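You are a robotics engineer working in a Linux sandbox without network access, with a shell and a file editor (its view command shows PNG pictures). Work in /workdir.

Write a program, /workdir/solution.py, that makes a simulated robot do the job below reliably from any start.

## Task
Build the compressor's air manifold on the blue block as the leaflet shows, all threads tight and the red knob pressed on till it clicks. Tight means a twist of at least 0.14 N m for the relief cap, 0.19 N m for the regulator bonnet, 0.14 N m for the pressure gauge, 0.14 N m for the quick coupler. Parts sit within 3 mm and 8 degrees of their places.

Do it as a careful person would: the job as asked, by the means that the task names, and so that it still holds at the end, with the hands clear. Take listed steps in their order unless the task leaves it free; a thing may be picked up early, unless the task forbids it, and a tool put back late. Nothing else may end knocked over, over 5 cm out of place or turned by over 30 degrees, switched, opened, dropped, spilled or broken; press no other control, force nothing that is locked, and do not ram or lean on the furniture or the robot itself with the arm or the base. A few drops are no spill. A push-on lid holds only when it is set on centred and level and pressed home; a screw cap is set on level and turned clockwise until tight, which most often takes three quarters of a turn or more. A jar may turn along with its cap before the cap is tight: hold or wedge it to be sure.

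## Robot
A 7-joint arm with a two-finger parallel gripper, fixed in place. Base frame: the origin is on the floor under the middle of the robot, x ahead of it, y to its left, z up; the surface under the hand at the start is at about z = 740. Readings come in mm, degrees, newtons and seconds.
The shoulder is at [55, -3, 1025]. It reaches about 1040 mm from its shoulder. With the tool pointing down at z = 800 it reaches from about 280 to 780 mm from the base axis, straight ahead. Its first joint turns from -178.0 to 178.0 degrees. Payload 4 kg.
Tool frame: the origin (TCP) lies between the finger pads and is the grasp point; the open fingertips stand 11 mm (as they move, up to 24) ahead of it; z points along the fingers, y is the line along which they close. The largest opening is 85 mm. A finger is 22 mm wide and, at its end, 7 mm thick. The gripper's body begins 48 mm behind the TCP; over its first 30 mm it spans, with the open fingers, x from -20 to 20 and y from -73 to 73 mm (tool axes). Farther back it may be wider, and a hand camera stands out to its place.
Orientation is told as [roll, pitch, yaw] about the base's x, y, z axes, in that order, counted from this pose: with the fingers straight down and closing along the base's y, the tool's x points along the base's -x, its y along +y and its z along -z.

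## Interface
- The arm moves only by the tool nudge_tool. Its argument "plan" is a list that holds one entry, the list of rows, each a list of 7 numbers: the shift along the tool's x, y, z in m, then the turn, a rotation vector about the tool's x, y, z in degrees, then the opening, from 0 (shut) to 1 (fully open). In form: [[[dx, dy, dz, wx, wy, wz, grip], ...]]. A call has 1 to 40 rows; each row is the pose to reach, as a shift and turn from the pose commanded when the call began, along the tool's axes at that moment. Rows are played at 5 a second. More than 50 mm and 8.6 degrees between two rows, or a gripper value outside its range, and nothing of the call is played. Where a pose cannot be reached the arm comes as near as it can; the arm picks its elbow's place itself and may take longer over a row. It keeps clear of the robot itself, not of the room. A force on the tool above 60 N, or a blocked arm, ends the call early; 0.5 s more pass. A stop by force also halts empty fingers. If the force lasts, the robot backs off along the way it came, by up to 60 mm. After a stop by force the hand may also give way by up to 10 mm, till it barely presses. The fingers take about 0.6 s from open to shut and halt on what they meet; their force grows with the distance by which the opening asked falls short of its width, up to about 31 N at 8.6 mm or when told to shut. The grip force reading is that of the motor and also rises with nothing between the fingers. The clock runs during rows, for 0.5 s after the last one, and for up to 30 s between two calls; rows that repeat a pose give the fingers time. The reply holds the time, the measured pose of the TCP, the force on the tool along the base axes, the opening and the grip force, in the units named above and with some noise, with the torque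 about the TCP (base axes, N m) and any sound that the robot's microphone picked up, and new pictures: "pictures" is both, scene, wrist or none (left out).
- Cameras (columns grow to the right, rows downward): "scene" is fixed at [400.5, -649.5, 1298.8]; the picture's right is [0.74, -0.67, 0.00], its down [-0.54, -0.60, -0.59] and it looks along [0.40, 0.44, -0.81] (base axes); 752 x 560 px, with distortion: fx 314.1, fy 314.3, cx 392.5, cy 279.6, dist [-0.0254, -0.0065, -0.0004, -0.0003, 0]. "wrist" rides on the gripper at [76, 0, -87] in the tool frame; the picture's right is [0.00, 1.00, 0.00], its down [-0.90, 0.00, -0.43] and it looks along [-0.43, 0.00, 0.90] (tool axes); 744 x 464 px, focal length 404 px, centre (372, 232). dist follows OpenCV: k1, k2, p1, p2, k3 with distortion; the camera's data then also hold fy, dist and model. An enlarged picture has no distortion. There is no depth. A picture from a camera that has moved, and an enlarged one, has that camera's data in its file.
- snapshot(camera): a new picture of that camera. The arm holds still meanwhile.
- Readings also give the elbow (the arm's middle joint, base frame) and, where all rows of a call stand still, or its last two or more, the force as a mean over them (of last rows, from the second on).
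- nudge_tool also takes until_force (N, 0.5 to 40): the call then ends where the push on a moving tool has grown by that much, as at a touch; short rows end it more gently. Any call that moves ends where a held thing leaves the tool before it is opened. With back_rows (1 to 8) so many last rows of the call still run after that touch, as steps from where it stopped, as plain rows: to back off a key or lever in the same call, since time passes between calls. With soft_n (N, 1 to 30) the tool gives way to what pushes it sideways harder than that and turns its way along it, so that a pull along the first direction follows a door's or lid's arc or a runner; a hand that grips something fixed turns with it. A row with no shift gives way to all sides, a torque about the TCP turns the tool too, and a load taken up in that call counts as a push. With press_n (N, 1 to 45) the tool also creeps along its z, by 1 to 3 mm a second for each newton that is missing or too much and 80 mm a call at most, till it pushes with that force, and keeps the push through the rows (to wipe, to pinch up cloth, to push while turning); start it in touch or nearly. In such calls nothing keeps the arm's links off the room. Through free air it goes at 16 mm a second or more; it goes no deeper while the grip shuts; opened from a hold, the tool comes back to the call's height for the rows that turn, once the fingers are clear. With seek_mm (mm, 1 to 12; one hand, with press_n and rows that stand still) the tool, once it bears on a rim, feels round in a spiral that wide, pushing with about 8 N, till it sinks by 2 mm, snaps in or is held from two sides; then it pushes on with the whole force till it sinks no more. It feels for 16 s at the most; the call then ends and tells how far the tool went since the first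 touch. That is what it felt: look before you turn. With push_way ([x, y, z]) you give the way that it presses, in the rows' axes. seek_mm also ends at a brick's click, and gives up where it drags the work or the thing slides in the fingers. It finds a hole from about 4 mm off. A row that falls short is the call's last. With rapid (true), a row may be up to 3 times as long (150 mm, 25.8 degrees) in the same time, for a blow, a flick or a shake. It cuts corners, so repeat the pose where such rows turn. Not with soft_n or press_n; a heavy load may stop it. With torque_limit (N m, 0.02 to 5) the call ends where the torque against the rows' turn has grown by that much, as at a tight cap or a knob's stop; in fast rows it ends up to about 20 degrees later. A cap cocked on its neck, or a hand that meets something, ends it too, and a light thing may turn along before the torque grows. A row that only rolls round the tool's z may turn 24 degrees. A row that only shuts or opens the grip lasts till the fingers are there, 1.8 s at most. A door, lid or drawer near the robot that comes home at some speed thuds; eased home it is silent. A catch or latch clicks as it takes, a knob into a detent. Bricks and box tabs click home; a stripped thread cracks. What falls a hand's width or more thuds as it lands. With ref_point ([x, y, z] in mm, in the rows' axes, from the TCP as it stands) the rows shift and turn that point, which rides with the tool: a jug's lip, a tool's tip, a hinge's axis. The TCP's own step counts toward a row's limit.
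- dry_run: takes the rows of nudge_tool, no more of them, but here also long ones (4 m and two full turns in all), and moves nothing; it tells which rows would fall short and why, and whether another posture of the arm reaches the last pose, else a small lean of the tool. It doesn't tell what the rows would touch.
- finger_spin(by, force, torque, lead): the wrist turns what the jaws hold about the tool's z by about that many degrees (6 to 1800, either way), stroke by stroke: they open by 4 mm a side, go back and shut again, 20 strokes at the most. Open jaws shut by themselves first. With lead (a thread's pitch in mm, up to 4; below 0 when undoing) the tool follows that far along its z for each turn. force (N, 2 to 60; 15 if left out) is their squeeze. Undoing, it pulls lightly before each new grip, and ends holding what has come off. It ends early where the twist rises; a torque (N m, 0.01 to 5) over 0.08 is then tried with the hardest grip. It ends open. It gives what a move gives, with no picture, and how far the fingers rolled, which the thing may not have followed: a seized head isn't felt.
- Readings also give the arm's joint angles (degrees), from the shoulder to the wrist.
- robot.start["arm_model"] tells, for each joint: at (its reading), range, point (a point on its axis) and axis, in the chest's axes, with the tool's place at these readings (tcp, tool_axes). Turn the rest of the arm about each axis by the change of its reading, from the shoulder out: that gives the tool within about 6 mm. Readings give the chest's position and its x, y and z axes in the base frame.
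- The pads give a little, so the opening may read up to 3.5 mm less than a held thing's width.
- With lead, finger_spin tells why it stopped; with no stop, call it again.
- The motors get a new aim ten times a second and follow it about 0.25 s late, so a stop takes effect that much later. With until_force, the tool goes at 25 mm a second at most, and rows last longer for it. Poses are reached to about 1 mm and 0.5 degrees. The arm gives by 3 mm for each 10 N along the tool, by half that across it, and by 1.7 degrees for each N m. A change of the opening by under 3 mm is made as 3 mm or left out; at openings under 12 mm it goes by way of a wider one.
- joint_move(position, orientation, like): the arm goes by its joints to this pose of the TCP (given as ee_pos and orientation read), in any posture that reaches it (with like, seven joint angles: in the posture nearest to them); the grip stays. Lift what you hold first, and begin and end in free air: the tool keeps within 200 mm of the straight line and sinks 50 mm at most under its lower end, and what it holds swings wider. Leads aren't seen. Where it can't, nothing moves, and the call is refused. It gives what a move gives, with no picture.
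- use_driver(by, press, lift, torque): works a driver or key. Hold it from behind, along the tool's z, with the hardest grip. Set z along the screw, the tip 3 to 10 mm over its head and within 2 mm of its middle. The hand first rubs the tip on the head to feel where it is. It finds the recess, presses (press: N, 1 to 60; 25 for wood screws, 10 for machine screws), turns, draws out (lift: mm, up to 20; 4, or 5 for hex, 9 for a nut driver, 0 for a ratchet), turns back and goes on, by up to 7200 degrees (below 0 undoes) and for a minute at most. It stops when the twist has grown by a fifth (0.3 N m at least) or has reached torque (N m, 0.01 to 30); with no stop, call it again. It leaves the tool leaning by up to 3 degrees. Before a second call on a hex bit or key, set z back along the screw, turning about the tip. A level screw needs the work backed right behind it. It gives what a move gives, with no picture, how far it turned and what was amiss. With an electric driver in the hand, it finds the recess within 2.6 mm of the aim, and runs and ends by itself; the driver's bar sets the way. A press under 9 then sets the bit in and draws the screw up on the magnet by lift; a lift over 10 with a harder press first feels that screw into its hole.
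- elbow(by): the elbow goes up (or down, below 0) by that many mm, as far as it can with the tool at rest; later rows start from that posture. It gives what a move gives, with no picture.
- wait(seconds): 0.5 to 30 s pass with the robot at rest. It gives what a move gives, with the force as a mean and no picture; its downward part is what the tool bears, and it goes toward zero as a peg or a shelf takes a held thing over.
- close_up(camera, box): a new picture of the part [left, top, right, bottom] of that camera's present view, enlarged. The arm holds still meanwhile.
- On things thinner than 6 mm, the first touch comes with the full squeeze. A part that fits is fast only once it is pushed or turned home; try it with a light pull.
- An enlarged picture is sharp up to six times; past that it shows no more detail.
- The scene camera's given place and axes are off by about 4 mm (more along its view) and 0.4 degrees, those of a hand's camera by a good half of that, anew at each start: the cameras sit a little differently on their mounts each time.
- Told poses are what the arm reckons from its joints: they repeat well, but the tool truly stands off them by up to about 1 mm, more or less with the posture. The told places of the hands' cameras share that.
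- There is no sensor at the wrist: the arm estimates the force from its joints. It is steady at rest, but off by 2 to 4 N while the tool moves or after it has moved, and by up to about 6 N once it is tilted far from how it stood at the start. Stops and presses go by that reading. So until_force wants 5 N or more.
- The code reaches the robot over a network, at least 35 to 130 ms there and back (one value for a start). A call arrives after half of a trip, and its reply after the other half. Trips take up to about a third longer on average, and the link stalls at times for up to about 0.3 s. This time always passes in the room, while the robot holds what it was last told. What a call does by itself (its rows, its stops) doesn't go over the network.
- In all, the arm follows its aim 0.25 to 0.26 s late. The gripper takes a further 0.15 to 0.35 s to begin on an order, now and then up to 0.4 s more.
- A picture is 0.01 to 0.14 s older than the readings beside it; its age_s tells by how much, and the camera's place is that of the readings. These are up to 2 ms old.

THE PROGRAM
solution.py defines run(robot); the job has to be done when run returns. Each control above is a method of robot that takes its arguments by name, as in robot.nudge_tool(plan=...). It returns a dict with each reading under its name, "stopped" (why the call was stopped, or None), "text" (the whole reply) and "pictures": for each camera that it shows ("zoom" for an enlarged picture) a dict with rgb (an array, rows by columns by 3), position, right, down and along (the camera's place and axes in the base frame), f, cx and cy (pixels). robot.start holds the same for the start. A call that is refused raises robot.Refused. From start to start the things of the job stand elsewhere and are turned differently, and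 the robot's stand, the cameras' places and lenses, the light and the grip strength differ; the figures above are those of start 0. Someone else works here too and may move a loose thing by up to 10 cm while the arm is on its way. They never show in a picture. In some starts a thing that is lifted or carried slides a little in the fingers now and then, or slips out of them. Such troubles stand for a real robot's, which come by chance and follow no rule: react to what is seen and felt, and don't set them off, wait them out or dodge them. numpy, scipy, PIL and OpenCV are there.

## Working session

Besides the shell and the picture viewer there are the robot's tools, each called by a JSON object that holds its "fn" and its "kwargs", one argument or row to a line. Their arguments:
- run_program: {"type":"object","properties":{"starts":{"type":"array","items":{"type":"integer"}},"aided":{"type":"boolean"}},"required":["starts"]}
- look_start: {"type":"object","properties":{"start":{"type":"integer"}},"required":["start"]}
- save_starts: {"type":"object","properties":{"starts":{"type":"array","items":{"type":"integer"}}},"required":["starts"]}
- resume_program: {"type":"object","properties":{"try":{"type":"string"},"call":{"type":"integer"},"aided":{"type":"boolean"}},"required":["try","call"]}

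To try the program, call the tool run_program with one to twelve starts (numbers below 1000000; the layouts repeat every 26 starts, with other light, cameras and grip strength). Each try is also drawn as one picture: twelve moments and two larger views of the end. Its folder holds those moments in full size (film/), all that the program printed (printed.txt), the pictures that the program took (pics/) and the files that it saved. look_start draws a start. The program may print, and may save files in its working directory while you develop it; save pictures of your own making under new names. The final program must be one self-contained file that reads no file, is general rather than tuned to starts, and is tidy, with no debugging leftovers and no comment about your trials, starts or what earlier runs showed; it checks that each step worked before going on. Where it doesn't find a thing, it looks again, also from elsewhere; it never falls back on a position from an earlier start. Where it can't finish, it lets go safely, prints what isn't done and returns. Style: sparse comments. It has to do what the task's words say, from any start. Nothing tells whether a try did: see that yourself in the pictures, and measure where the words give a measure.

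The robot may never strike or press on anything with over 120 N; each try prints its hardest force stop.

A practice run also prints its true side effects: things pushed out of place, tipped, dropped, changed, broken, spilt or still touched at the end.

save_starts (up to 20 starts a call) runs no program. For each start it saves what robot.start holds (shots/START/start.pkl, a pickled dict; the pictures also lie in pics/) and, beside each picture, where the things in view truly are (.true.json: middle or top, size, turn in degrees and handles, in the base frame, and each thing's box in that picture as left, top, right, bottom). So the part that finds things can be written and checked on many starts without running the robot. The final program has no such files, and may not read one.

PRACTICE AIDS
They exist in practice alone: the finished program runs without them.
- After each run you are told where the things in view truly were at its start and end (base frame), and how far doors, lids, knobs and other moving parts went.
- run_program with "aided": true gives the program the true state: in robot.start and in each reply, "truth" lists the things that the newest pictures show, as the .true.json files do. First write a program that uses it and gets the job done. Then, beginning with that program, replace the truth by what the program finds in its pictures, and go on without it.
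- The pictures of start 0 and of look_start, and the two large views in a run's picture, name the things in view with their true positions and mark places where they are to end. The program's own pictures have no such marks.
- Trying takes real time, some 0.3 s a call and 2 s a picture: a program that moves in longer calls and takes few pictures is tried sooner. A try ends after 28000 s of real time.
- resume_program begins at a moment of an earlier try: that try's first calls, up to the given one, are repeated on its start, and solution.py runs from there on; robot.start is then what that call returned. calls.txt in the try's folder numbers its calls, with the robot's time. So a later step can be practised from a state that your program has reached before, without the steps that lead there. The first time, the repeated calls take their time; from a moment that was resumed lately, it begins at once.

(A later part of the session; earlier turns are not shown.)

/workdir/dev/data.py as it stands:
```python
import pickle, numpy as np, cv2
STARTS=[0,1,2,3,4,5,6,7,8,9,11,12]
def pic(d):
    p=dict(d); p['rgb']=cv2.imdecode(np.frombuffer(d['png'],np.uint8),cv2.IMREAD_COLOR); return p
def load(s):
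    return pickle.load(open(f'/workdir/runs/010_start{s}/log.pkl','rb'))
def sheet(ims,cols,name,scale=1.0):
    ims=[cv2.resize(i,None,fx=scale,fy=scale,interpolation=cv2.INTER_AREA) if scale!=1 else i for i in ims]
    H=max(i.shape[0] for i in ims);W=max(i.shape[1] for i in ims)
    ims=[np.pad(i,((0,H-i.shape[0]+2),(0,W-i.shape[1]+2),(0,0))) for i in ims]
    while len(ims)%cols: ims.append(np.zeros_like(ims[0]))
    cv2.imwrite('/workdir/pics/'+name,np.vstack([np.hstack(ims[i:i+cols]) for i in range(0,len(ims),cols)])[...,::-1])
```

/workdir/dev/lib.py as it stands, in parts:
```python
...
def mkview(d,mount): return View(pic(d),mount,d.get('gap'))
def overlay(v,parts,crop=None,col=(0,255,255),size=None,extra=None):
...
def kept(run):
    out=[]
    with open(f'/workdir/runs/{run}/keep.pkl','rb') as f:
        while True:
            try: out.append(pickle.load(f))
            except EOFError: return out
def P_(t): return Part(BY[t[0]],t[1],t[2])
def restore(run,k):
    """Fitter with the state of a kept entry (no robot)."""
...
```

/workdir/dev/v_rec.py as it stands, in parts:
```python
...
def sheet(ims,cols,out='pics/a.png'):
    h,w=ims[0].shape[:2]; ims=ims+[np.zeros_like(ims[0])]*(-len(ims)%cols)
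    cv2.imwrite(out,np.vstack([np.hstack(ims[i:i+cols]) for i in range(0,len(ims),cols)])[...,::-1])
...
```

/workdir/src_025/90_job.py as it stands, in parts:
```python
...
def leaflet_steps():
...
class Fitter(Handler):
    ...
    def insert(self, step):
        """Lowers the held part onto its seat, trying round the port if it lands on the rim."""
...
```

```bash
cd /workdir && sed -n 329,356p runs/026_start7/log.txt | cut -c1-170; cat > dev/t_room.py <<'EOF'
import sys; sys.path.insert(0,'/workdir/dev')
from lib import *
run='026_start7'; K=kept(run)
k=[x for x in K if x['tag']=='trouble' and x['call']==1178][0]
w=restore(run,k); b=w.bench; w.steps=leaflet_steps()
for p in b.loose+b.fitted: print(p.kind.name,((p.middle-b.block.centre)@b.block.axes).round(),round(p.tilt))
ims=[]
for c in (828,831,977):
    k=[x for x in K if x['tag']=='recognise' and x['call']==c][0]
    v=mkview(k['views'][-1],k['state']['mount']); ims.append(overlay(v,[P_(k['found'])],60,size=450))
for c in (857,867,873):
    k=[x for x in K if x['tag']=='recognise' and x['call']==c][0]
    v=mkview(k['views'][-1],k['state']['mount']); ims.append(overlay(v,[P_(k['found'])],60,size=450))
sheet(ims,3,'a.png')
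EOF
python3 dev/t_room.py
```

```text
1744.8 #1080 ===== quick coupler
1750.9 #1084   recognise quick coupler 1.59 0.8
1750.9 #1085 inspect quick coupler tb [ 0.7  0.3 -0.8] tilt 90/90 moved [-0.2 -0.3  0. ]
1757.7 #1090   hover share 0.8 agree 0.97 [-0.    0.52  0.  ] tb [ 0.7 -0.2 -0.8] tilt 90/90
1768.3 #1098 pick quick coupler cost 11.07 lean 0 slant 90 w 48.0 gap 47.9 grip 41.5 J [-30.  61. -23.  59.  22.  64.  -6.]
1773.3 #1101 DROP quick coupler [-31.  -8.  82.] gap 0.0
1773.3 #1101 TROUBLE the arm was stopped on its way
1776.1 #1103 ===== quick coupler
1781.8 #1107   recognise quick coupler 1.51 0.82
1781.8 #1108   STOCK gone [] new [] missing ['quick coupler']
1781.8 #1108 inspect quick coupler tb [ 0.2  0.1 -0.8] tilt 90/90 moved [-0.2 -0.2  0. ]
1789.1 #1113   hover share 0.69 agree 0.87 [-0.37 -0.08  0.  ] tb [ 0.5  0.2 -0.8] tilt 90/90
1800.7 #1121 pick quick coupler cost 8.48 lean 20 slant 90 w 25.3 gap 24.4 grip 41.5 J [-42.  76. -17.  22.  27.  65.  58.]
1806.5 #1124   held  [1.27 0.6  0.87] tip 0.18 [1.28 1.27] tb [-0.6 -2.4 -0.5] tilt 90/90 gap 24.4
1820.9 #1134   recognise quick coupler 1.6 0.81
1820.9 #1135   STOCK gone [] new [('quick coupler', 'tb [ 1.1  0.4 -0.8] tilt 88/90')] missing []
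1820.9 #1135 inspect quick coupler tb [0.8 0.8 0.2] tilt 90/90 moved [-4.1 -1.8  0. ]
1832.3 #1141   hover share 0.23 agree 0.87 [0.3  0.42 0.  ] tb [0.5 0.4 0.2] tilt 90/90
1842.9 #1149 pick quick coupler cost 4.87 lean 37 slant 53 w 25.3 gap 24.8 grip 41.7 J [ -8.  45. -16. 118.  72.  52.  23.]
1846.3 #1151   held  [ 0.87 -0.3  -0.32] tip 1.17 [1.29 1.44] tb [-0.5  0.8  0.2] tilt 0/0 gap 24.8
1863.9 #1162   recognise quick coupler 1.26 0.87
1866.7 #1164   recognise quick coupler 1.23 0.8
1866.7 #1165 inspect quick coupler tb [ 0.2  0.4 -0.2] tilt 0/0 moved [-0.4  0.7  0. ]
1873.7 #1170   hover share 0.23 agree 0.9 [-0.08 -0.02  0.  ] tb [ 0.3  0.4 -0.2] tilt 0/0
1884.5 #1178 pick quick coupler cost 1.53 lean 0 slant 0 w 25.3 gap 24.8 grip 41.7 J [-16.  34.   8. 110.  -8.  37.  80.]
1884.5 #1178 TROUBLE there is no room to fit the quick coupler
1887.2 #1181   held  [ 0.25 -0.42  0.01] tip 0.07 [1. 1.] tb [ 0.7  0.1 -0.8] tilt 1/0 gap 24.8
1897.0 #1188 ===== quick coupler
quick coupler [-68.   0.  13.] 90
relief poppet [125.   0.  19.] 0
small spring [125.   0.  36.] 0
relief cap [125.   0.  28.] 0
valve pin [58. -0.  4.] 0
regulator piston [58. -0. 22.] 0
large spring [58. -0. 45.] 0
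regulator bonnet [58. -0. 41.] 0
regulator knob [58. -0. 79.] 0
pressure gauge [-18.   0.  11.] 0
```

View /workdir/pics/a.png

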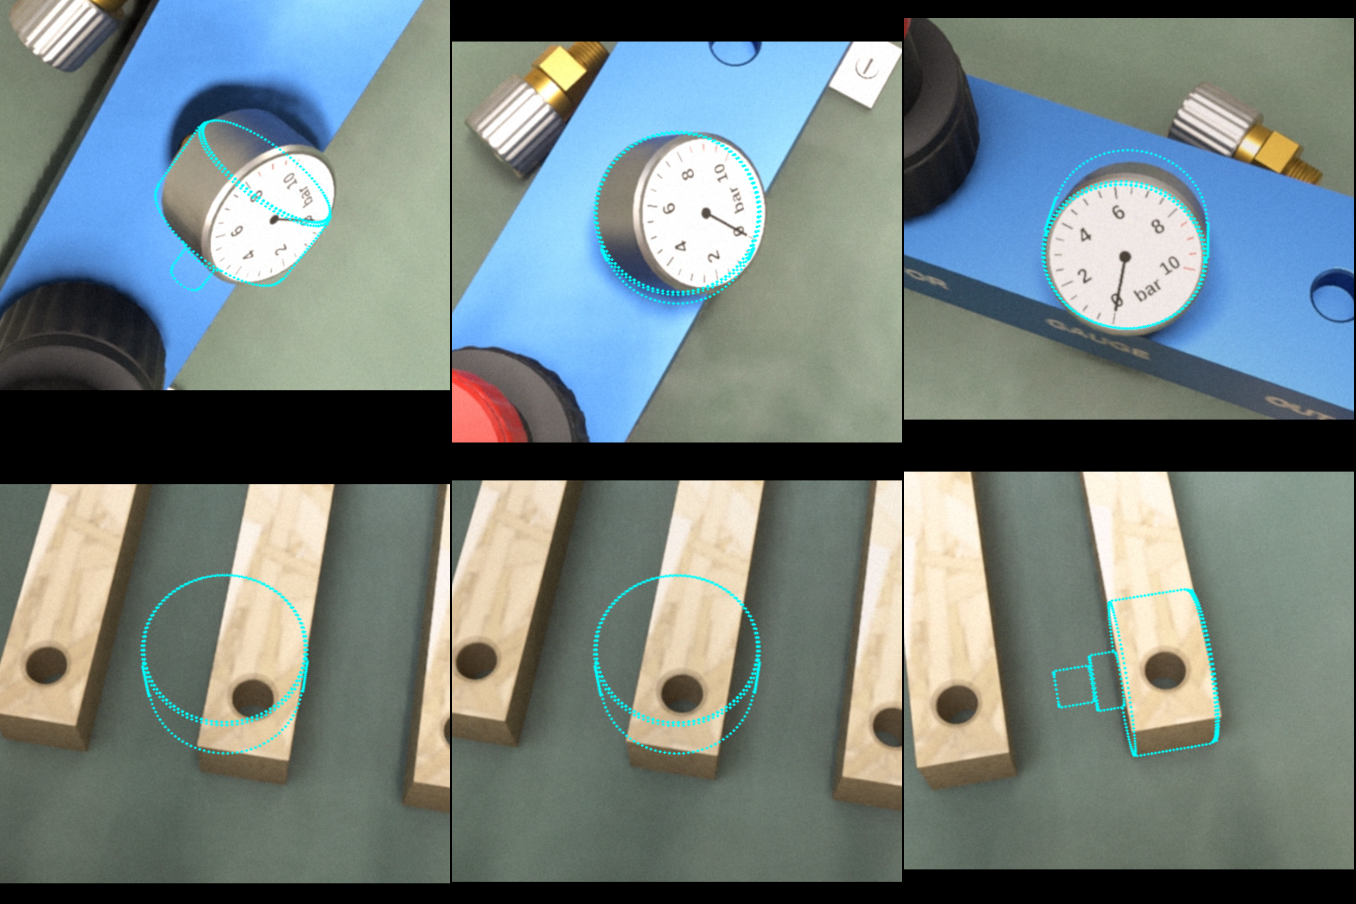

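```bash
cd /workdir && wc -l src/*.py && cat build.sh
```

```text
   98 src/00_head.py
   55 src/05_hand.py
  253 src/10_view.py
  151 src/15_parts.py
  338 src/20_world.py
  148 src/30_arm.py
  216 src/40_plan.py
  199 src/50_looking.py
  206 src/60_handling.py
  305 src/90_job.py
 1969 total
#!/bin/bash
# ./build.sh -> final (dev hooks stripped); ./build.sh dev/trace.py [...] -> with hooks and extras
cd /workdir
if [ -n "$1" ]; then cat src/*.py "$@" > solution.py
else cat src/*.py | python3 -c "
import sys,re
s=sys.stdin.read()
s=s.replace('    def note(self, *a, **k):\n        pass\n\n','')
s=re.sub(r'(?m)^ *self\.note\(.*\n','',s)
sys.stdout.write(s)" > solution.py; fi
python3 -m py_compile solution.py && wc -l solution.py && (python3 -m pyflakes solution.py 2>/dev/null; true)
```

```bash
cd /workdir && cat src/00_head.py src/15_parts.py src/20_world.py
```

```text
"""Builds the air manifold: finds the block and the parts with the hand camera, then fits them in the leaflet's order."""
from functools import lru_cache
from itertools import islice, product

import cv2
import numpy as np
from scipy import ndimage
from scipy.spatial import ConvexHull
from scipy.spatial.transform import Rotation

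# Lengths are in mm, angles in degrees, forces in N, torques in N m.
X, Y, Z = np.eye(3)
TOOL_DOWN = np.diag([-1.0, 1.0, -1.0])
CAMERA_AT = np.array([76.0, 0.0, -87.0])
CAMERA_ALONG = np.array([-0.43, 0.0, 0.903])
UPPER_ARM, FOREARM, WRIST = 420.8, 314.3, 309.5
TABLE_GUESS = 740.0

BLOCK_HALF = np.array([152.5, 30.0])
BLOCK_HEIGHT = 36.0
RIM_HEIGHT = 14.0
# Ports: place along the block, height and radius of the mouth's edge.
PORTS = {
    'outer': (-127.5, 0.0, 7.97),
    'inner': (-77.6, 0.0, 7.97),
    'gauge': (-17.6, 0.0, 6.28),
    'regulator': (58.4, RIM_HEIGHT, 19.65),
    'relief': (124.8, RIM_HEIGHT, 7.78),
}
TABLE, BRASS, RED, BLACK, WHITE, STEEL, COIL, WOOD, BLUE, KNOWN = range(10)


class Trouble(Exception):
    pass


def unit(v):
    v = np.asarray(v, float)
    return v / np.maximum(np.linalg.norm(v, axis=-1, keepdims=True), 1e-12)


def norm(v):
    return np.linalg.norm(v, axis=-1)


def rotation(vector):
    return Rotation.from_rotvec(np.array(vector, float), degrees=True).as_matrix()


def rotation_vector(matrix):
    return Rotation.from_matrix(matrix).as_rotvec(degrees=True)


def angle_between(a, b):
    return np.degrees(np.arccos(np.clip((unit(a) * unit(b)).sum(-1), -1, 1)))


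def wrap(angle):
    return (angle + 180) % 360 - 180


def dot(a, b):
    return (a * b).sum(-1)


def over(value, limit):
    return np.maximum(value - limit, 0)


def heading(yaw):
    yaw = np.radians(yaw)
    return np.stack([np.cos(yaw), np.sin(yaw), np.zeros_like(yaw)], -1)


def yaw_of(v):
    return np.degrees(np.arctan2(v[..., 1], v[..., 0]))


def frame_along(z, near_x=None):
    z = unit(z)
    if near_x is None or norm(np.cross(z, near_x)) < 1e-6:
        near_x = X if abs(z[0]) < 0.9 else Y
    x = unit(near_x - z * (z @ near_x))
    return np.column_stack([x, np.cross(z, x), z])


def tool_frame(yaw, pitch=0.0):
    return rotation(Z * yaw) @ TOOL_DOWN @ rotation(Y * pitch)


def lattice(*axes):
    return np.stack(np.meshgrid(*axes, indexing='ij'), -1).reshape(-1, len(axes))


def span(low, high, step):
    return np.linspace(low, high, max(2, int(np.ceil(abs(high - low) / step)) + 1))



# ---------------------------------------------------------------- the parts

class Kind:
    """A turned shape, the way up that it is fitted, from the foot: each step's top, radius and colour.

    hold is the step to grip, tips the height at which the fingers end when it is fitted, tilts the ways it can lie.
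    """

    def __init__(self, name, steps, hold=0, tips=0.0, tilts=(90.0,), bevel=0.3):
        self.name, self.hold, self.tips, self.tilts, self.bevel = name, hold, tips, tilts, bevel
        self.tops, self.radii, self.colours = (np.array(column) for column in zip(*steps))
        self.bottoms = np.append(0.0, self.tops[:-1])
        self.length, self.radius, self.width = self.tops[-1], self.radii.max(), 2 * self.radii[hold]
        self.reach = np.hypot(self.length / 2, self.radius)

    def rest_height(self, axis):
        """Height of the middle over the surface that the part rests on."""
        ends = np.stack([self.bottoms, self.tops]) - self.length / 2
        return (self.radii * np.sqrt(max(0.0, 1 - axis[2] ** 2)) - ends * axis[2]).max()


POPPET = Kind('relief poppet', [(2.7, 6.3, BLACK), (18.2, 6.1, RED), (26, 3.65, RED)], hold=1, tips=10)
SMALL_SPRING = Kind('small spring', [(24, 6.1, COIL)], hold=0, tips=11)
CAP = Kind('relief cap', [(18, 14.15, BRASS), (50, 11.75, BRASS)], hold=0, tips=5, tilts=(94.2,))
PIN = Kind('valve pin', [(17, 5.0, BRASS), (20.4, 8.45, BLACK), (30.4, 8.45, BRASS), (31, 8.0, BRASS)], hold=2, tips=19)
PISTON = Kind('regulator piston', [(23.5, 18.05, WHITE), (32, 6.85, WHITE)], hold=0, tips=11, tilts=(90, 144.2))
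LARGE_SPRING = Kind('large spring', [(32, 10.55, BRASS)], hold=0, tips=15, bevel=0.7)
BONNET = Kind('regulator bonnet', [(28.4, 26.3, BLACK), (33.4, 25.6, BLACK), (63.1, 16.0, BLACK), (75, 5, STEEL)],
              hold=2, tips=42, tilts=(107.7, 90))
KNOB = Kind('regulator knob', [(21, 19.2, RED), (23.7, 19.1, RED), (25, 18.15, RED)], hold=0, tips=7)
GAUGE = Kind('pressure gauge', [(10, 4.9, BRASS), (17.6, 7.5, BRASS), (39.2, 20.9, STEEL), (40, 20.35, STEEL)],
             hold=2, tips=21, tilts=(90, 48.2))
COUPLER = Kind('quick coupler', [(10, 6.3, BRASS), (19.8, 10.75, BRASS), (25.9, 9.55, BRASS), (48, 12.65, STEEL)], hold=3, tips=28)
KINDS = (POPPET, SMALL_SPRING, CAP, PIN, PISTON, LARGE_SPRING, BONNET, KNOB, GAUGE, COUPLER, COUPLER)
SPRINGS = (SMALL_SPRING, LARGE_SPRING)


class Part:
    def __init__(self, kind, middle, axis):
        self.kind, self.middle, self.axis = kind, np.array(middle, float), unit(axis)
        self.reach = kind.reach

    @classmethod
    def standing(cls, kind, foot):
        return cls(kind, foot + Z * kind.length / 2, Z)

    @classmethod
    def resting(cls, kind, spot, axis):
        return cls(kind, spot + Z * kind.rest_height(axis), axis)

    def at(self, height):
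        return self.middle + self.axis * (height - self.kind.length / 2)

    @property
    def foot(self):
        return self.at(0.0)

    @property
    def core(self):
        return self.at(span(2, self.kind.length - 2, 3)[:, None])

    @property
    def tilt(self):
        return angle_between(self.axis, Z)

    def seen_from(self, at, frame):
        return Part(self.kind, (self.middle - at) @ frame, self.axis @ frame)

    def carried_to(self, at, frame):
        return Part(self.kind, at + frame @ self.middle, frame @ self.axis)

    def moved(self, shift, turn=np.zeros(3), pivot=None):
        pivot = self.middle if pivot is None else pivot
        return self.seen_from(pivot, np.eye(3)).carried_to(pivot + shift, rotation(turn))

    def distance(self, points):
        shift = points - self.foot
        height = shift @ self.axis
        radius = np.sqrt(np.maximum((shift * shift).sum(-1) - height ** 2, 0))
        kind = self.kind
        out = radius[..., None] - kind.radii
        past = np.maximum(kind.bottoms - height[..., None], height[..., None] - kind.tops)
        return (np.hypot(np.maximum(out, 0), np.maximum(past, 0)) + np.minimum(np.maximum(out, past), 0)).min(-1)

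    def pierce(self, eye, points, shrink=0.0):
        """Where the rays from the eye through the points (at 1) enter each step; infinite where they miss it."""
        frame, kind = frame_along(self.axis), self.kind
        start, rays = (eye - self.foot) @ frame, (points - eye) @ frame
        a = (rays[:, :2] ** 2).sum(1, keepdims=True) + 1e-9
        b = rays[:, :2] @ start[:2, None]
        root = b * b - a * (start[:2] @ start[:2] - (kind.radii - shrink) ** 2)
        wide = np.sqrt(np.maximum(root, 0))
        rise = np.where(abs(rays[:, 2:]) < 1e-9, 1e-9, rays[:, 2:])
        low, high = (kind.bottoms + shrink - start[2]) / rise, (kind.tops - shrink - start[2]) / rise
        enter = np.maximum((-b - wide) / a, np.minimum(low, high))
        leave = np.minimum((-b + wide) / a, np.maximum(low, high))
        return np.where((root > 0) & (enter < leave), enter, np.inf)

    def hides(self, eye, points, shrink=0.3):
        return self.pierce(eye, points, shrink).min(1) < 1

    def clouds(self, grow=0.0):
        """Points on both rims of each step."""
        frame, kind = frame_along(self.axis), self.kind
        return [self.foot + np.vstack([circle(Z * z, radius + grow, 16)[0] for z in (bottom - grow, top + grow)]) @ frame.T
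                for bottom, top, radius in zip(kind.bottoms, kind.tops, kind.radii)]

    def edges(self, eye):
        """Points and tangents on the outline and the rims that can be seen from the eye."""
        frame, kind = frame_along(self.axis, eye - self.middle), self.kind
        away, bevel = ((eye - self.foot) @ frame)[0], kind.bevel
        pieces = []
        for bottom, top, radius in zip(kind.bottoms, kind.tops, kind.radii):
            pieces += [circle(Z * z, radius - bevel, int(5 * radius)) for z in (bottom + bevel, top - bevel)]
            if away > 2 * radius:
                heights = span(bottom + 1, top - 1, 1.0)[:, None] * Z
                for side in (-1, 1):
                    rim = radius * heading(side * np.degrees(np.arccos(radius / away)))
                    pieces.append((rim + heights, np.tile(Z, (len(heights), 1))))
        points, tangents = (np.vstack(p) @ frame.T for p in zip(*pieces))
        points = points + self.foot
        seen = self.pierce(eye, points, bevel + 0.03).min(1) > 1
        return points[seen], tangents[seen]


def fit_part(part, views, reaches, slack, frame=np.eye(3), hidden=None, pivot=None):
    """Fits a part to the edges; slack is how far it may shift along and turn about the frame's axes."""
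    prior = np.diag(1 / np.array(slack, float) ** 2)
    moved, pivot = np.zeros(6), part.middle if pivot is None else pivot
    for reach in reaches:
        rows = []
        for view in views:
            points, tangents = part.edges(view.at)
            seen = view.lookup(view.project(points))[2]
            if hidden is not None:
                seen &= ~hidden(view.at, points)
            if seen.sum() > 5:
                offset, strength, gradient = view.find_edges(points[seen], tangents[seen], reach)
                turn = np.radians(np.cross(points[seen] - pivot, gradient))
                weight = strength / (strength + 4) * min(1.0, view.scale(part.middle) / 3)
                rows.append(np.column_stack([gradient @ frame, turn @ frame, offset, weight, strength]))
        if not rows:
            return part, 0.0
        rows = np.vstack(rows)
        step = robust_solve(rows[:, :6], rows[:, 6], rows[:, 7], reach, prior, -moved)
        moved += step
        part, pivot = part.moved(frame @ step[:3], frame @ step[3:], pivot), pivot + frame @ step[:3]
    agree = (abs(rows[:, 6] - rows[:, :6] @ step) < 0.45) & (rows[:, 8] > 3)
    return part, agree.mean()


# ---------------------------------------------------------------- the bench

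class Solid:
    """A convex body."""

    def __init__(self, corners):
        self.corners, self.middle = corners, corners.mean(0)
        self.reach = norm(corners - self.middle).max()
        self.planes = np.unique(ConvexHull(corners).equations.round(4), axis=0)

    def distance(self, points):
        return (points @ self.planes[:, :3].T + self.planes[:, 3]).max(-1)

    def hides(self, eye, points):
        start, end = (p @ self.planes[:, :3].T + self.planes[:, 3] + 0.3 for p in (eye, points))
        cross = start / np.where(abs(start - end) < 1e-9, 1e-9, start - end)
        enter = np.where(start > end, cross, 0).max(1).clip(0)
        leave = np.where(start <= end, cross, 1).min(1).clip(max=1)
        return enter < leave

    def clouds(self, grow=0.0):
        corners = self.corners + grow * np.sign(self.corners - self.middle)
        share = span(0, 1, 0.1)[:, None, None, None]
        return [(corners * share + corners[:, None] * (1 - share)).reshape(-1, 3)]


# The fixture, measured from the middle of the block's top: spans of boxes, then feet, heights and radii of studs.
RACKS = [((67.5, 317.5), (-140, -100), (-36, -12)), ((-297.5, -77.5), (-140, -100), (-36, -12))]
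FITTINGS = [((80, 105), (-46, 46), (-36, -32)), ((-115, -90), (-46, 46), (-36, -32)), ((152, 176), (-8, 8), (-26, -10))]
PEGS = [((102.5, -120, -12), 8, 6.5), ((227.5, -120, -12), 13, 3.5)]
STUDS = [((PORTS['regulator'][0], 0, 0), RIM_HEIGHT, 21.8), ((PORTS['relief'][0], 0, 0), RIM_HEIGHT, 9.8)]
STUDS += [((x, -120, -12), 0.5, 4.2) for x in (75.5, 309.5, -85.5, -289.5)]
LEAFLET = np.array([(x, y, z) for x in (-210, 210) for y, z in ((0, 0), (-135, 266), (-193, 0))], float)
FIELD_LOW, FIELD_HIGH, CELL = np.array([-720, -540, -BLOCK_HEIGHT]), np.array([720, 530, 400]), 8.0


def find_leaflet(block, views, colours):
    """The wedge whose white front, with the bare table round it, agrees best with the pictures."""
    front = span(-200, 200, 20)[:, None] * X
    sides = [np.array([x, -135 * k, 266 * k]) for x in (-205, 205) for k in span(0.02, 0.3, 0.04)]
    paper = np.vstack([front + [0, -2.5, 5], sides])
    bare = np.vstack([front + Y * 4, lattice((-215, 215), span(-10, 4, 2), (0,))])
    best = np.array([0.0, -220.0, 0.0])
    for steps in ((span(-140, 140, 10), span(-70, 70, 5), span(-12, 12, 2)),
                  (span(-10, 10, 2), span(-6, 6, 1), span(-2, 2, 0.4))):
        tries = best + lattice(*steps)
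        turns = np.stack([heading(tries[:, 2]), heading(tries[:, 2] + 90), np.tile(Z, (len(tries), 1))], 1)
        feet = tries * [1, 1, 0] - Z * BLOCK_HEIGHT
        score = 0
        for points, wanted in ((paper, (WHITE, STEEL)), (bare, (TABLE,))):
            points = block.place(feet[:, None] + points @ turns)
            votes, counts = 0, 0
            for view, colour in zip(views, colours):
                rows, columns, seen = view.lookup(view.project(points))
                votes, counts = votes + seen * np.isin(colour[rows, columns], wanted), counts + seen
            score = score + (votes / np.maximum(counts, 1)).mean(1) / 2
        index = np.argmax(score > score.max() - 1e-9)
        best = tries[score > score.max() - 0.01].mean(0)
    if score[index] > 0.7:
        return Solid(block.place(best * [1, 1, 0] - Z * BLOCK_HEIGHT + LEAFLET @ rotation(Z * best[2]).T))


class Bench:
    """All that stands on the table: the fixture, the leaflet, the parts, and other things as a field of distances."""

    def __init__(self, block, views):
        self.shade = table_shade(views)
        self.loose, self.fitted, self.field = [], [], None
        self.set_block(block)
        colours = [view.colours(self.shade) for view in views]
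        self.leaflet = find_leaflet(block, views, colours)
        self.views, self.known = views, [np.isin(colour, (TABLE, KNOWN)).astype(np.uint8) for colour in colours]

    def set_block(self, block):
        self.block, self.table = block, block.table
        body = [(-half, half) for half in BLOCK_HALF] + [(-BLOCK_HEIGHT, 0)]
        self.body, *boxes = (Solid(block.place(lattice(*box))) for box in [body] + RACKS + FITTINGS)
        self.racks, self.fittings = boxes[:len(RACKS)], boxes[len(RACKS):]
        studs = [Part.standing(Kind('stud', [(height, radius, STEEL)]), block.place(foot)) for foot, height, radius in PEGS + STUDS]
        self.pegs = studs[:len(PEGS)]
        self.fittings += studs[len(PEGS):]

    def things(self, skip=()):
        things = [self.body, self.leaflet] + self.racks + self.pegs + self.fittings + self.loose + self.fitted
        return [thing for thing in things if thing is not None and not any(thing is other for other in skip)]

    def level(self, spots):
        """Height of the surface under the spots."""
        level = np.full(spots.shape[:-1], self.table)
        for box in self.racks + [self.body]:
            level[box.distance(spots * [1, 1, 0] + Z * (self.table + 10)) < 0] = box.corners[:, 2].max()
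        return level

    def sunk(self, points):
        """Whether any point of each set lies inside the block or a rack."""
        return np.any([box.distance(points).min(-1) < 0 for box in self.racks + [self.body]], 0)

    def to_others(self, points):
        if self.field is None:
            return np.full(len(points), np.inf)
        cells = ((points - self.block.centre) @ self.block.axes - FIELD_LOW) / CELL
        return ndimage.map_coordinates(self.field, cells.T, order=1, mode='nearest')

    def room(self, points, skip=(), limit=30.0):
        """Distance from each point to the nearest thing but the table, up to a limit."""
        flat = points.reshape(-1, 3)
        room = np.minimum(limit, self.to_others(flat))
        low, high = flat.min(0), flat.max(0)
        for thing in self.things(skip):
            if norm(thing.middle - np.clip(thing.middle, low, high)) < thing.reach + limit:
                near = np.nonzero(((flat - thing.middle) ** 2).sum(1) < (thing.reach + limit) ** 2)[0]
                room[near] = np.minimum(room[near], thing.distance(flat[near]))
        return room.reshape(points.shape[:-1])

    def hidden(self, eye, points, skip=()):
        hidden = np.zeros(len(points), bool)
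        middle = points.mean(0)
        for thing in self.things(skip):
            if norm(np.cross(thing.middle - eye, unit(middle - eye))) < thing.reach + norm(points - middle).max():
                hidden |= thing.hides(eye, points)
        return hidden

    def unexplained(self, view, skip=()):
        """The view's colours, with all that is already known struck out."""
        colours = view.colours(self.shade)
        mask = np.zeros_like(colours)
        for box in self.racks + [self.body]:
            view.cover(mask, box.clouds(1.0)[0])
        top = np.zeros_like(colours)
        for box in self.racks:
            view.cover(top, box.corners[box.corners[:, 2] > box.middle[2]])
        colours[(mask > top) & np.isin(colours, (BLACK, TABLE))] = KNOWN
        plain = [self.body] + self.racks + self.pegs
        for thing in self.things(list(skip) + plain):
            for cloud in thing.clouds(1.0):
                view.cover(colours, cloud, KNOWN)
        colours[[0, -1]] = colours[:, [0, -1]] = KNOWN
        return colours

    def map_others(self, things):
        """Adds the things to those that are known, and carves away all space through which a first view sees such or the table."""
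        axes = [np.arange(low, high, CELL) for low, high in zip(FIELD_LOW, FIELD_HIGH)]
        local = lattice(*axes).reshape(*map(len, axes), 3)
        clear = []
        for view, known in zip(self.views, self.known):
            for thing in things:
                for cloud in thing.clouds(6.0):
                    view.cover(known, cloud)
            clear.append(cv2.morphologyEx(known, cv2.MORPH_CLOSE, np.ones((7, 7), np.uint8)) > 0)
        full = np.zeros(local.shape[:3], bool)
        standing = np.ones(local.shape[:2], bool)
        for level in range(full.shape[2]):
            points = self.block.place(local[:, :, level][standing])
            carved, watched = np.zeros((2, len(points)), bool)
            for view, free in zip(self.views, clear):
                rows, columns, seen = view.lookup(view.project(points))
                carved |= seen & free[rows, columns]
                watched |= seen
            if level == 0:
                near = local[:, :, 0][standing]
                carved |= (near[:, 1] > 200) & (abs(near[:, 0]) < 450) & ~watched
            standing[standing] = ~carved
            if level == 0:
                standing = ndimage.binary_opening(standing, np.ones((2, 2), bool))
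            full[:, :, level] = standing
        self.field = (ndimage.distance_transform_edt(~full) - 0.5) * CELL if full.any() else None


# ---------------------------------------------------------------- finding parts

# How well each colour in the picture (columns) bears out a material (rows); the first row is for a part's surroundings.
MERIT = np.array([[0.0, -0.5, -0.5, -0.2, -0.4, -0.3, -0.5, 0.0, 0.0, 0.0],
                  [-1.0, 1.0, -1.0, -0.3, 0.2, -0.3, 0.0, -0.1, -0.3, 0.0],
                  [-1.0, -1.0, 1.0, -0.2, -0.5, -0.7, 0.0, -0.3, -0.3, 0.0],
                  [-1.0, -0.5, -0.3, 1.0, -1.0, 0.4, 0.0, -0.5, -0.3, 0.0],
                  [-1.0, -1.0, -1.0, -0.5, 1.0, 0.6, 0.0, -0.5, -0.3, 0.0],
                  [-0.3, -0.7, -1.0, 0.2, 0.8, 1.0, 0.0, -0.2, -0.3, 0.0],
                  [-0.5, -0.7, -1.0, 0.0, 0.2, 0.3, 1.0, -0.3, -0.3, 0.0]], np.float32)
# What each colour counts as where it is striped: the wire, or what shows between the coils.
STRIPED = np.array([COIL, BRASS, RED, COIL, COIL, COIL, COIL, COIL, BLUE, KNOWN], np.uint8)
NO_SHIFT = np.zeros((1, 3))


def lying_axis(tilt, yaw):
    return rotation(Z * yaw) @ rotation(Y * tilt) @ Z


def resting_axes(kind):
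    """For each way that the kind can rest, the directions of its axis."""
    ends = [[Z]] if kind in SPRINGS else [[Z], [-Z]]
    return ends + [[lying_axis(tilt, yaw) for yaw in range(0, 360, 15)] for tilt in kind.tilts]


def judge(part, shifts, views, colours):
    """How well the colours bear out the part at each shift: the share of its outline, and the area."""
    step = max(1.1, part.reach / 11)
    line = np.arange(-np.ceil(part.reach / step) - 3, np.ceil(part.reach / step) + 3.5) * step
    merit, seen, areas = 0.0, 0.0, []
    for view, colour in zip(views, colours):
        centres = view.project(part.middle + shifts)
        if not (abs(centres - [view.width / 2, view.height / 2]) < [view.width / 2, view.height / 2]).all(1).any():
            continue
        points = part.middle + lattice(line, line) @ frame_along(part.middle - view.at)[:, :2].T
        entry = part.pierce(view.at, points)
        material = np.where(entry.min(1) < np.inf, part.kind.colours[entry.argmin(1)], 0)
        used = cv2.dilate((material > 0).astype(np.uint8).reshape(len(line), -1), np.ones((3, 3), np.uint8), iterations=2).ravel() > 0
        pixels = np.rint(centres[:, None] + view.project(points[used]) - view.project(part.middle)).astype(int)
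        pixels = pixels[..., 1].clip(0, view.height - 1), pixels[..., 0].clip(0, view.width - 1)
        found = colour[pixels]
        if part.kind is SMALL_SPRING:
            found = np.where(view.striped(part.middle)[pixels], STRIPED[found], found)
        merit = merit + MERIT[material[used], found].sum(1)
        seen = seen + (found[:, material[used] > 0] != KNOWN).sum(1)
        areas.append((material > 0).sum())
    if not areas:
        return np.zeros(len(shifts)), np.zeros(len(shifts))
    share = merit / np.maximum(seen, 0.8 * np.mean(areas))
    return share, share * np.mean(areas) * step ** 2


def favour(part, bench):
    """Short parts are likelier upright than not, springs on their rack most of all, and parts far out the least."""
    upright = part.tilt < 10 and part.kind.length < 45
    racked = upright and part.kind in SPRINGS and part.foot[2] > bench.table + 10
    far = abs((part.middle - bench.block.centre) @ bench.block.axes[:, 0]) > 410
    return 1 + 0.2 * upright + 0.8 * racked - 0.5 * far


def candidates(kind, spots, bench, views, colours):
    """The likeliest resting pose of this kind in each patch of spots that shows its colours."""
    spots = spots * [1, 1, 0] + Z * bench.level(spots)[:, None]
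    merit = MERIT[kind.colours].max(0)
    wanted, telling = merit > 0.5, (merit <= 0) & (np.arange(len(merit)) != KNOWN)
    masks = []
    for view, colour in zip(views, colours):
        size = int(max(5, kind.radius * view.scale(spots.mean(0)))) | 1
        if kind is SMALL_SPRING:
            colour = np.where(view.striped(spots.mean(0)), STRIPED[colour], colour)
        masks.append(cv2.blur(wanted[colour].astype(np.float32), (size, size)) > 0.3)
    likely = np.zeros(len(spots), bool)
    for height in (kind.radius, kind.length / 2 + 4):
        votes, counts = 0, 0
        for view, colour, blobs in zip(views, colours, masks):
            rows, columns, seen = view.lookup(view.project(spots + Z * height))
            near = blobs[rows, columns]
            votes, counts = votes + seen * near, counts + seen * (telling[colour[rows, columns]] | near)
        likely |= votes > 0.55 * counts
    spots = spots[likely]
    if not len(spots):
        return []
    found = []
    patches = np.unique(np.floor(spots / [48, 48, 5]), axis=0, return_inverse=True)[1].ravel()
    for patch in np.unique(patches):
        group = spots[patches == patch]
        first = group[len(group) // 2]
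        for axes in resting_axes(kind):
            best = (0.0, None)
            for axis in axes:
                part = Part.resting(kind, first, axis)
                share, area = judge(part, group - first, views, colours)
                worth = share * area * (share > 0.2) * favour(part, bench)
                if worth.max() > best[0]:
                    worth[bench.sunk(np.vstack(part.clouds(-2.5)) + (group - first)[:, None])] = 0
                    if worth.max() > best[0]:
                        best = worth.max(), Part(kind, part.middle + group[worth.argmax()] - first, axis)
            if best[1] is not None:
                found.append(best)
    return sorted(found, key=lambda entry: -entry[0])


def refine(part, bench, views, own=None, reaches=(3, 2, 1.5, 1, 0.7)):
    """Fits a resting part to the edges; own is its entry on the bench."""
    turn = 8 if 30 < part.tilt < 150 else 0.01
    return fit_part(part, views, reaches, (3, 3, 0.05, 0.05, 0.05, turn),
                    hidden=lambda eye, points: bench.hidden(eye, points, [own]))


def socket_down(part, views):
    """The knob, end for end if need be: its ends differ only by the dark socket in its foot."""
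    frame, votes = frame_along(part.axis), 0.0
    for view in views:
        facing = part.axis @ unit(view.at - part.middle)
        end = part.at(part.kind.length * (facing > 0))
        rings = [view.lookup(view.project(end + circle(Z * 0, radius)[0] @ frame.T)) for radius in (3.5, 11)]
        inner, outer = (view.tone[rows, columns, 0] for rows, columns, _ in rings)
        if rings[1][2].all() and abs(facing) > 0.2:
            votes += abs(facing) * (-1 if (np.percentile(inner, 25) < 0.75 * np.median(outer)) == (facing > 0) else 1)
    return Part(part.kind, part.middle, part.axis * (-1 if votes < 0 else 1))


def best_fit(guesses, bench, views, colours, own=None):
    """The guess that colours and edges bear out best, its score and the share of its edges that agree."""
    fits = []
    for guess in guesses:
        part, agree = refine(refine(guess, bench, views, own, [guess.reach / 9] * 3)[0], bench, views, own)
        # The small spring's coils give edges that fit an upright outline however it lies.
        bonus = (-0.1 if part.kind is SMALL_SPRING else 0.2) * (part.tilt < 10 and part.kind.length < 45)
        fits.append((part, judge(part, NO_SHIFT, views, colours)[0][0] + agree + bonus, agree))
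    part, score, agree = max(fits, key=lambda fit: fit[1])
    if part.kind is KNOB:
        part = refine(socket_down(part, views), bench, views, own)[0]
    return part, score, agree


def recognise(part, bench, views):
    """The part's pose from closer views."""
    colours = [bench.unexplained(view, [part]) for view in views]
    spots = part.middle + lattice(span(-15, 15, 1.5), span(-15, 15, 1.5), (0,))
    guesses = [guess for _, guess in candidates(part.kind, spots, bench, views, colours)[:6]]
    return best_fit([part] + guesses, bench, views, colours, part)


def add_parts(kinds, spots, bench, views, mistakes=()):
    """Puts the wanted kinds on the bench, those that explain most of the pictures first."""
    colours = [bench.unexplained(view) for view in views]
    queue = [entry for kind in dict.fromkeys(kinds) for entry in candidates(kind, spots, bench, views, colours)
             if not any(old.kind is kind and norm(old.middle - entry[1].middle) < radius for old, radius in mistakes)]
    wanted = list(kinds)
    while queue and wanted:
        queue.sort(key=lambda entry: entry[0])
        worth, part = queue.pop()
        if part.kind not in wanted or any(other.distance(part.core).min() < 1 for other in bench.loose):
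            continue
        share, area = (value[0] for value in judge(part, NO_SHIFT, views, colours))
        if share > 0.3 and share * area * favour(part, bench) < 0.75 * worth:
            queue.append((share * area * favour(part, bench), part))
        elif share > 0.3:
            rivals = [other for other_worth, other in queue[::-1] if other.kind is part.kind
                      and other_worth > 0.6 * worth and norm(other.middle - part.middle) < part.reach]
            part = best_fit([part] + rivals[:4], bench, views, colours)[0]
            wanted.remove(part.kind)
            bench.loose.append(part)
            for view, colour in zip(views, colours):
                for cloud in part.clouds(1.5):
                    view.cover(colour, cloud, KNOWN)
```

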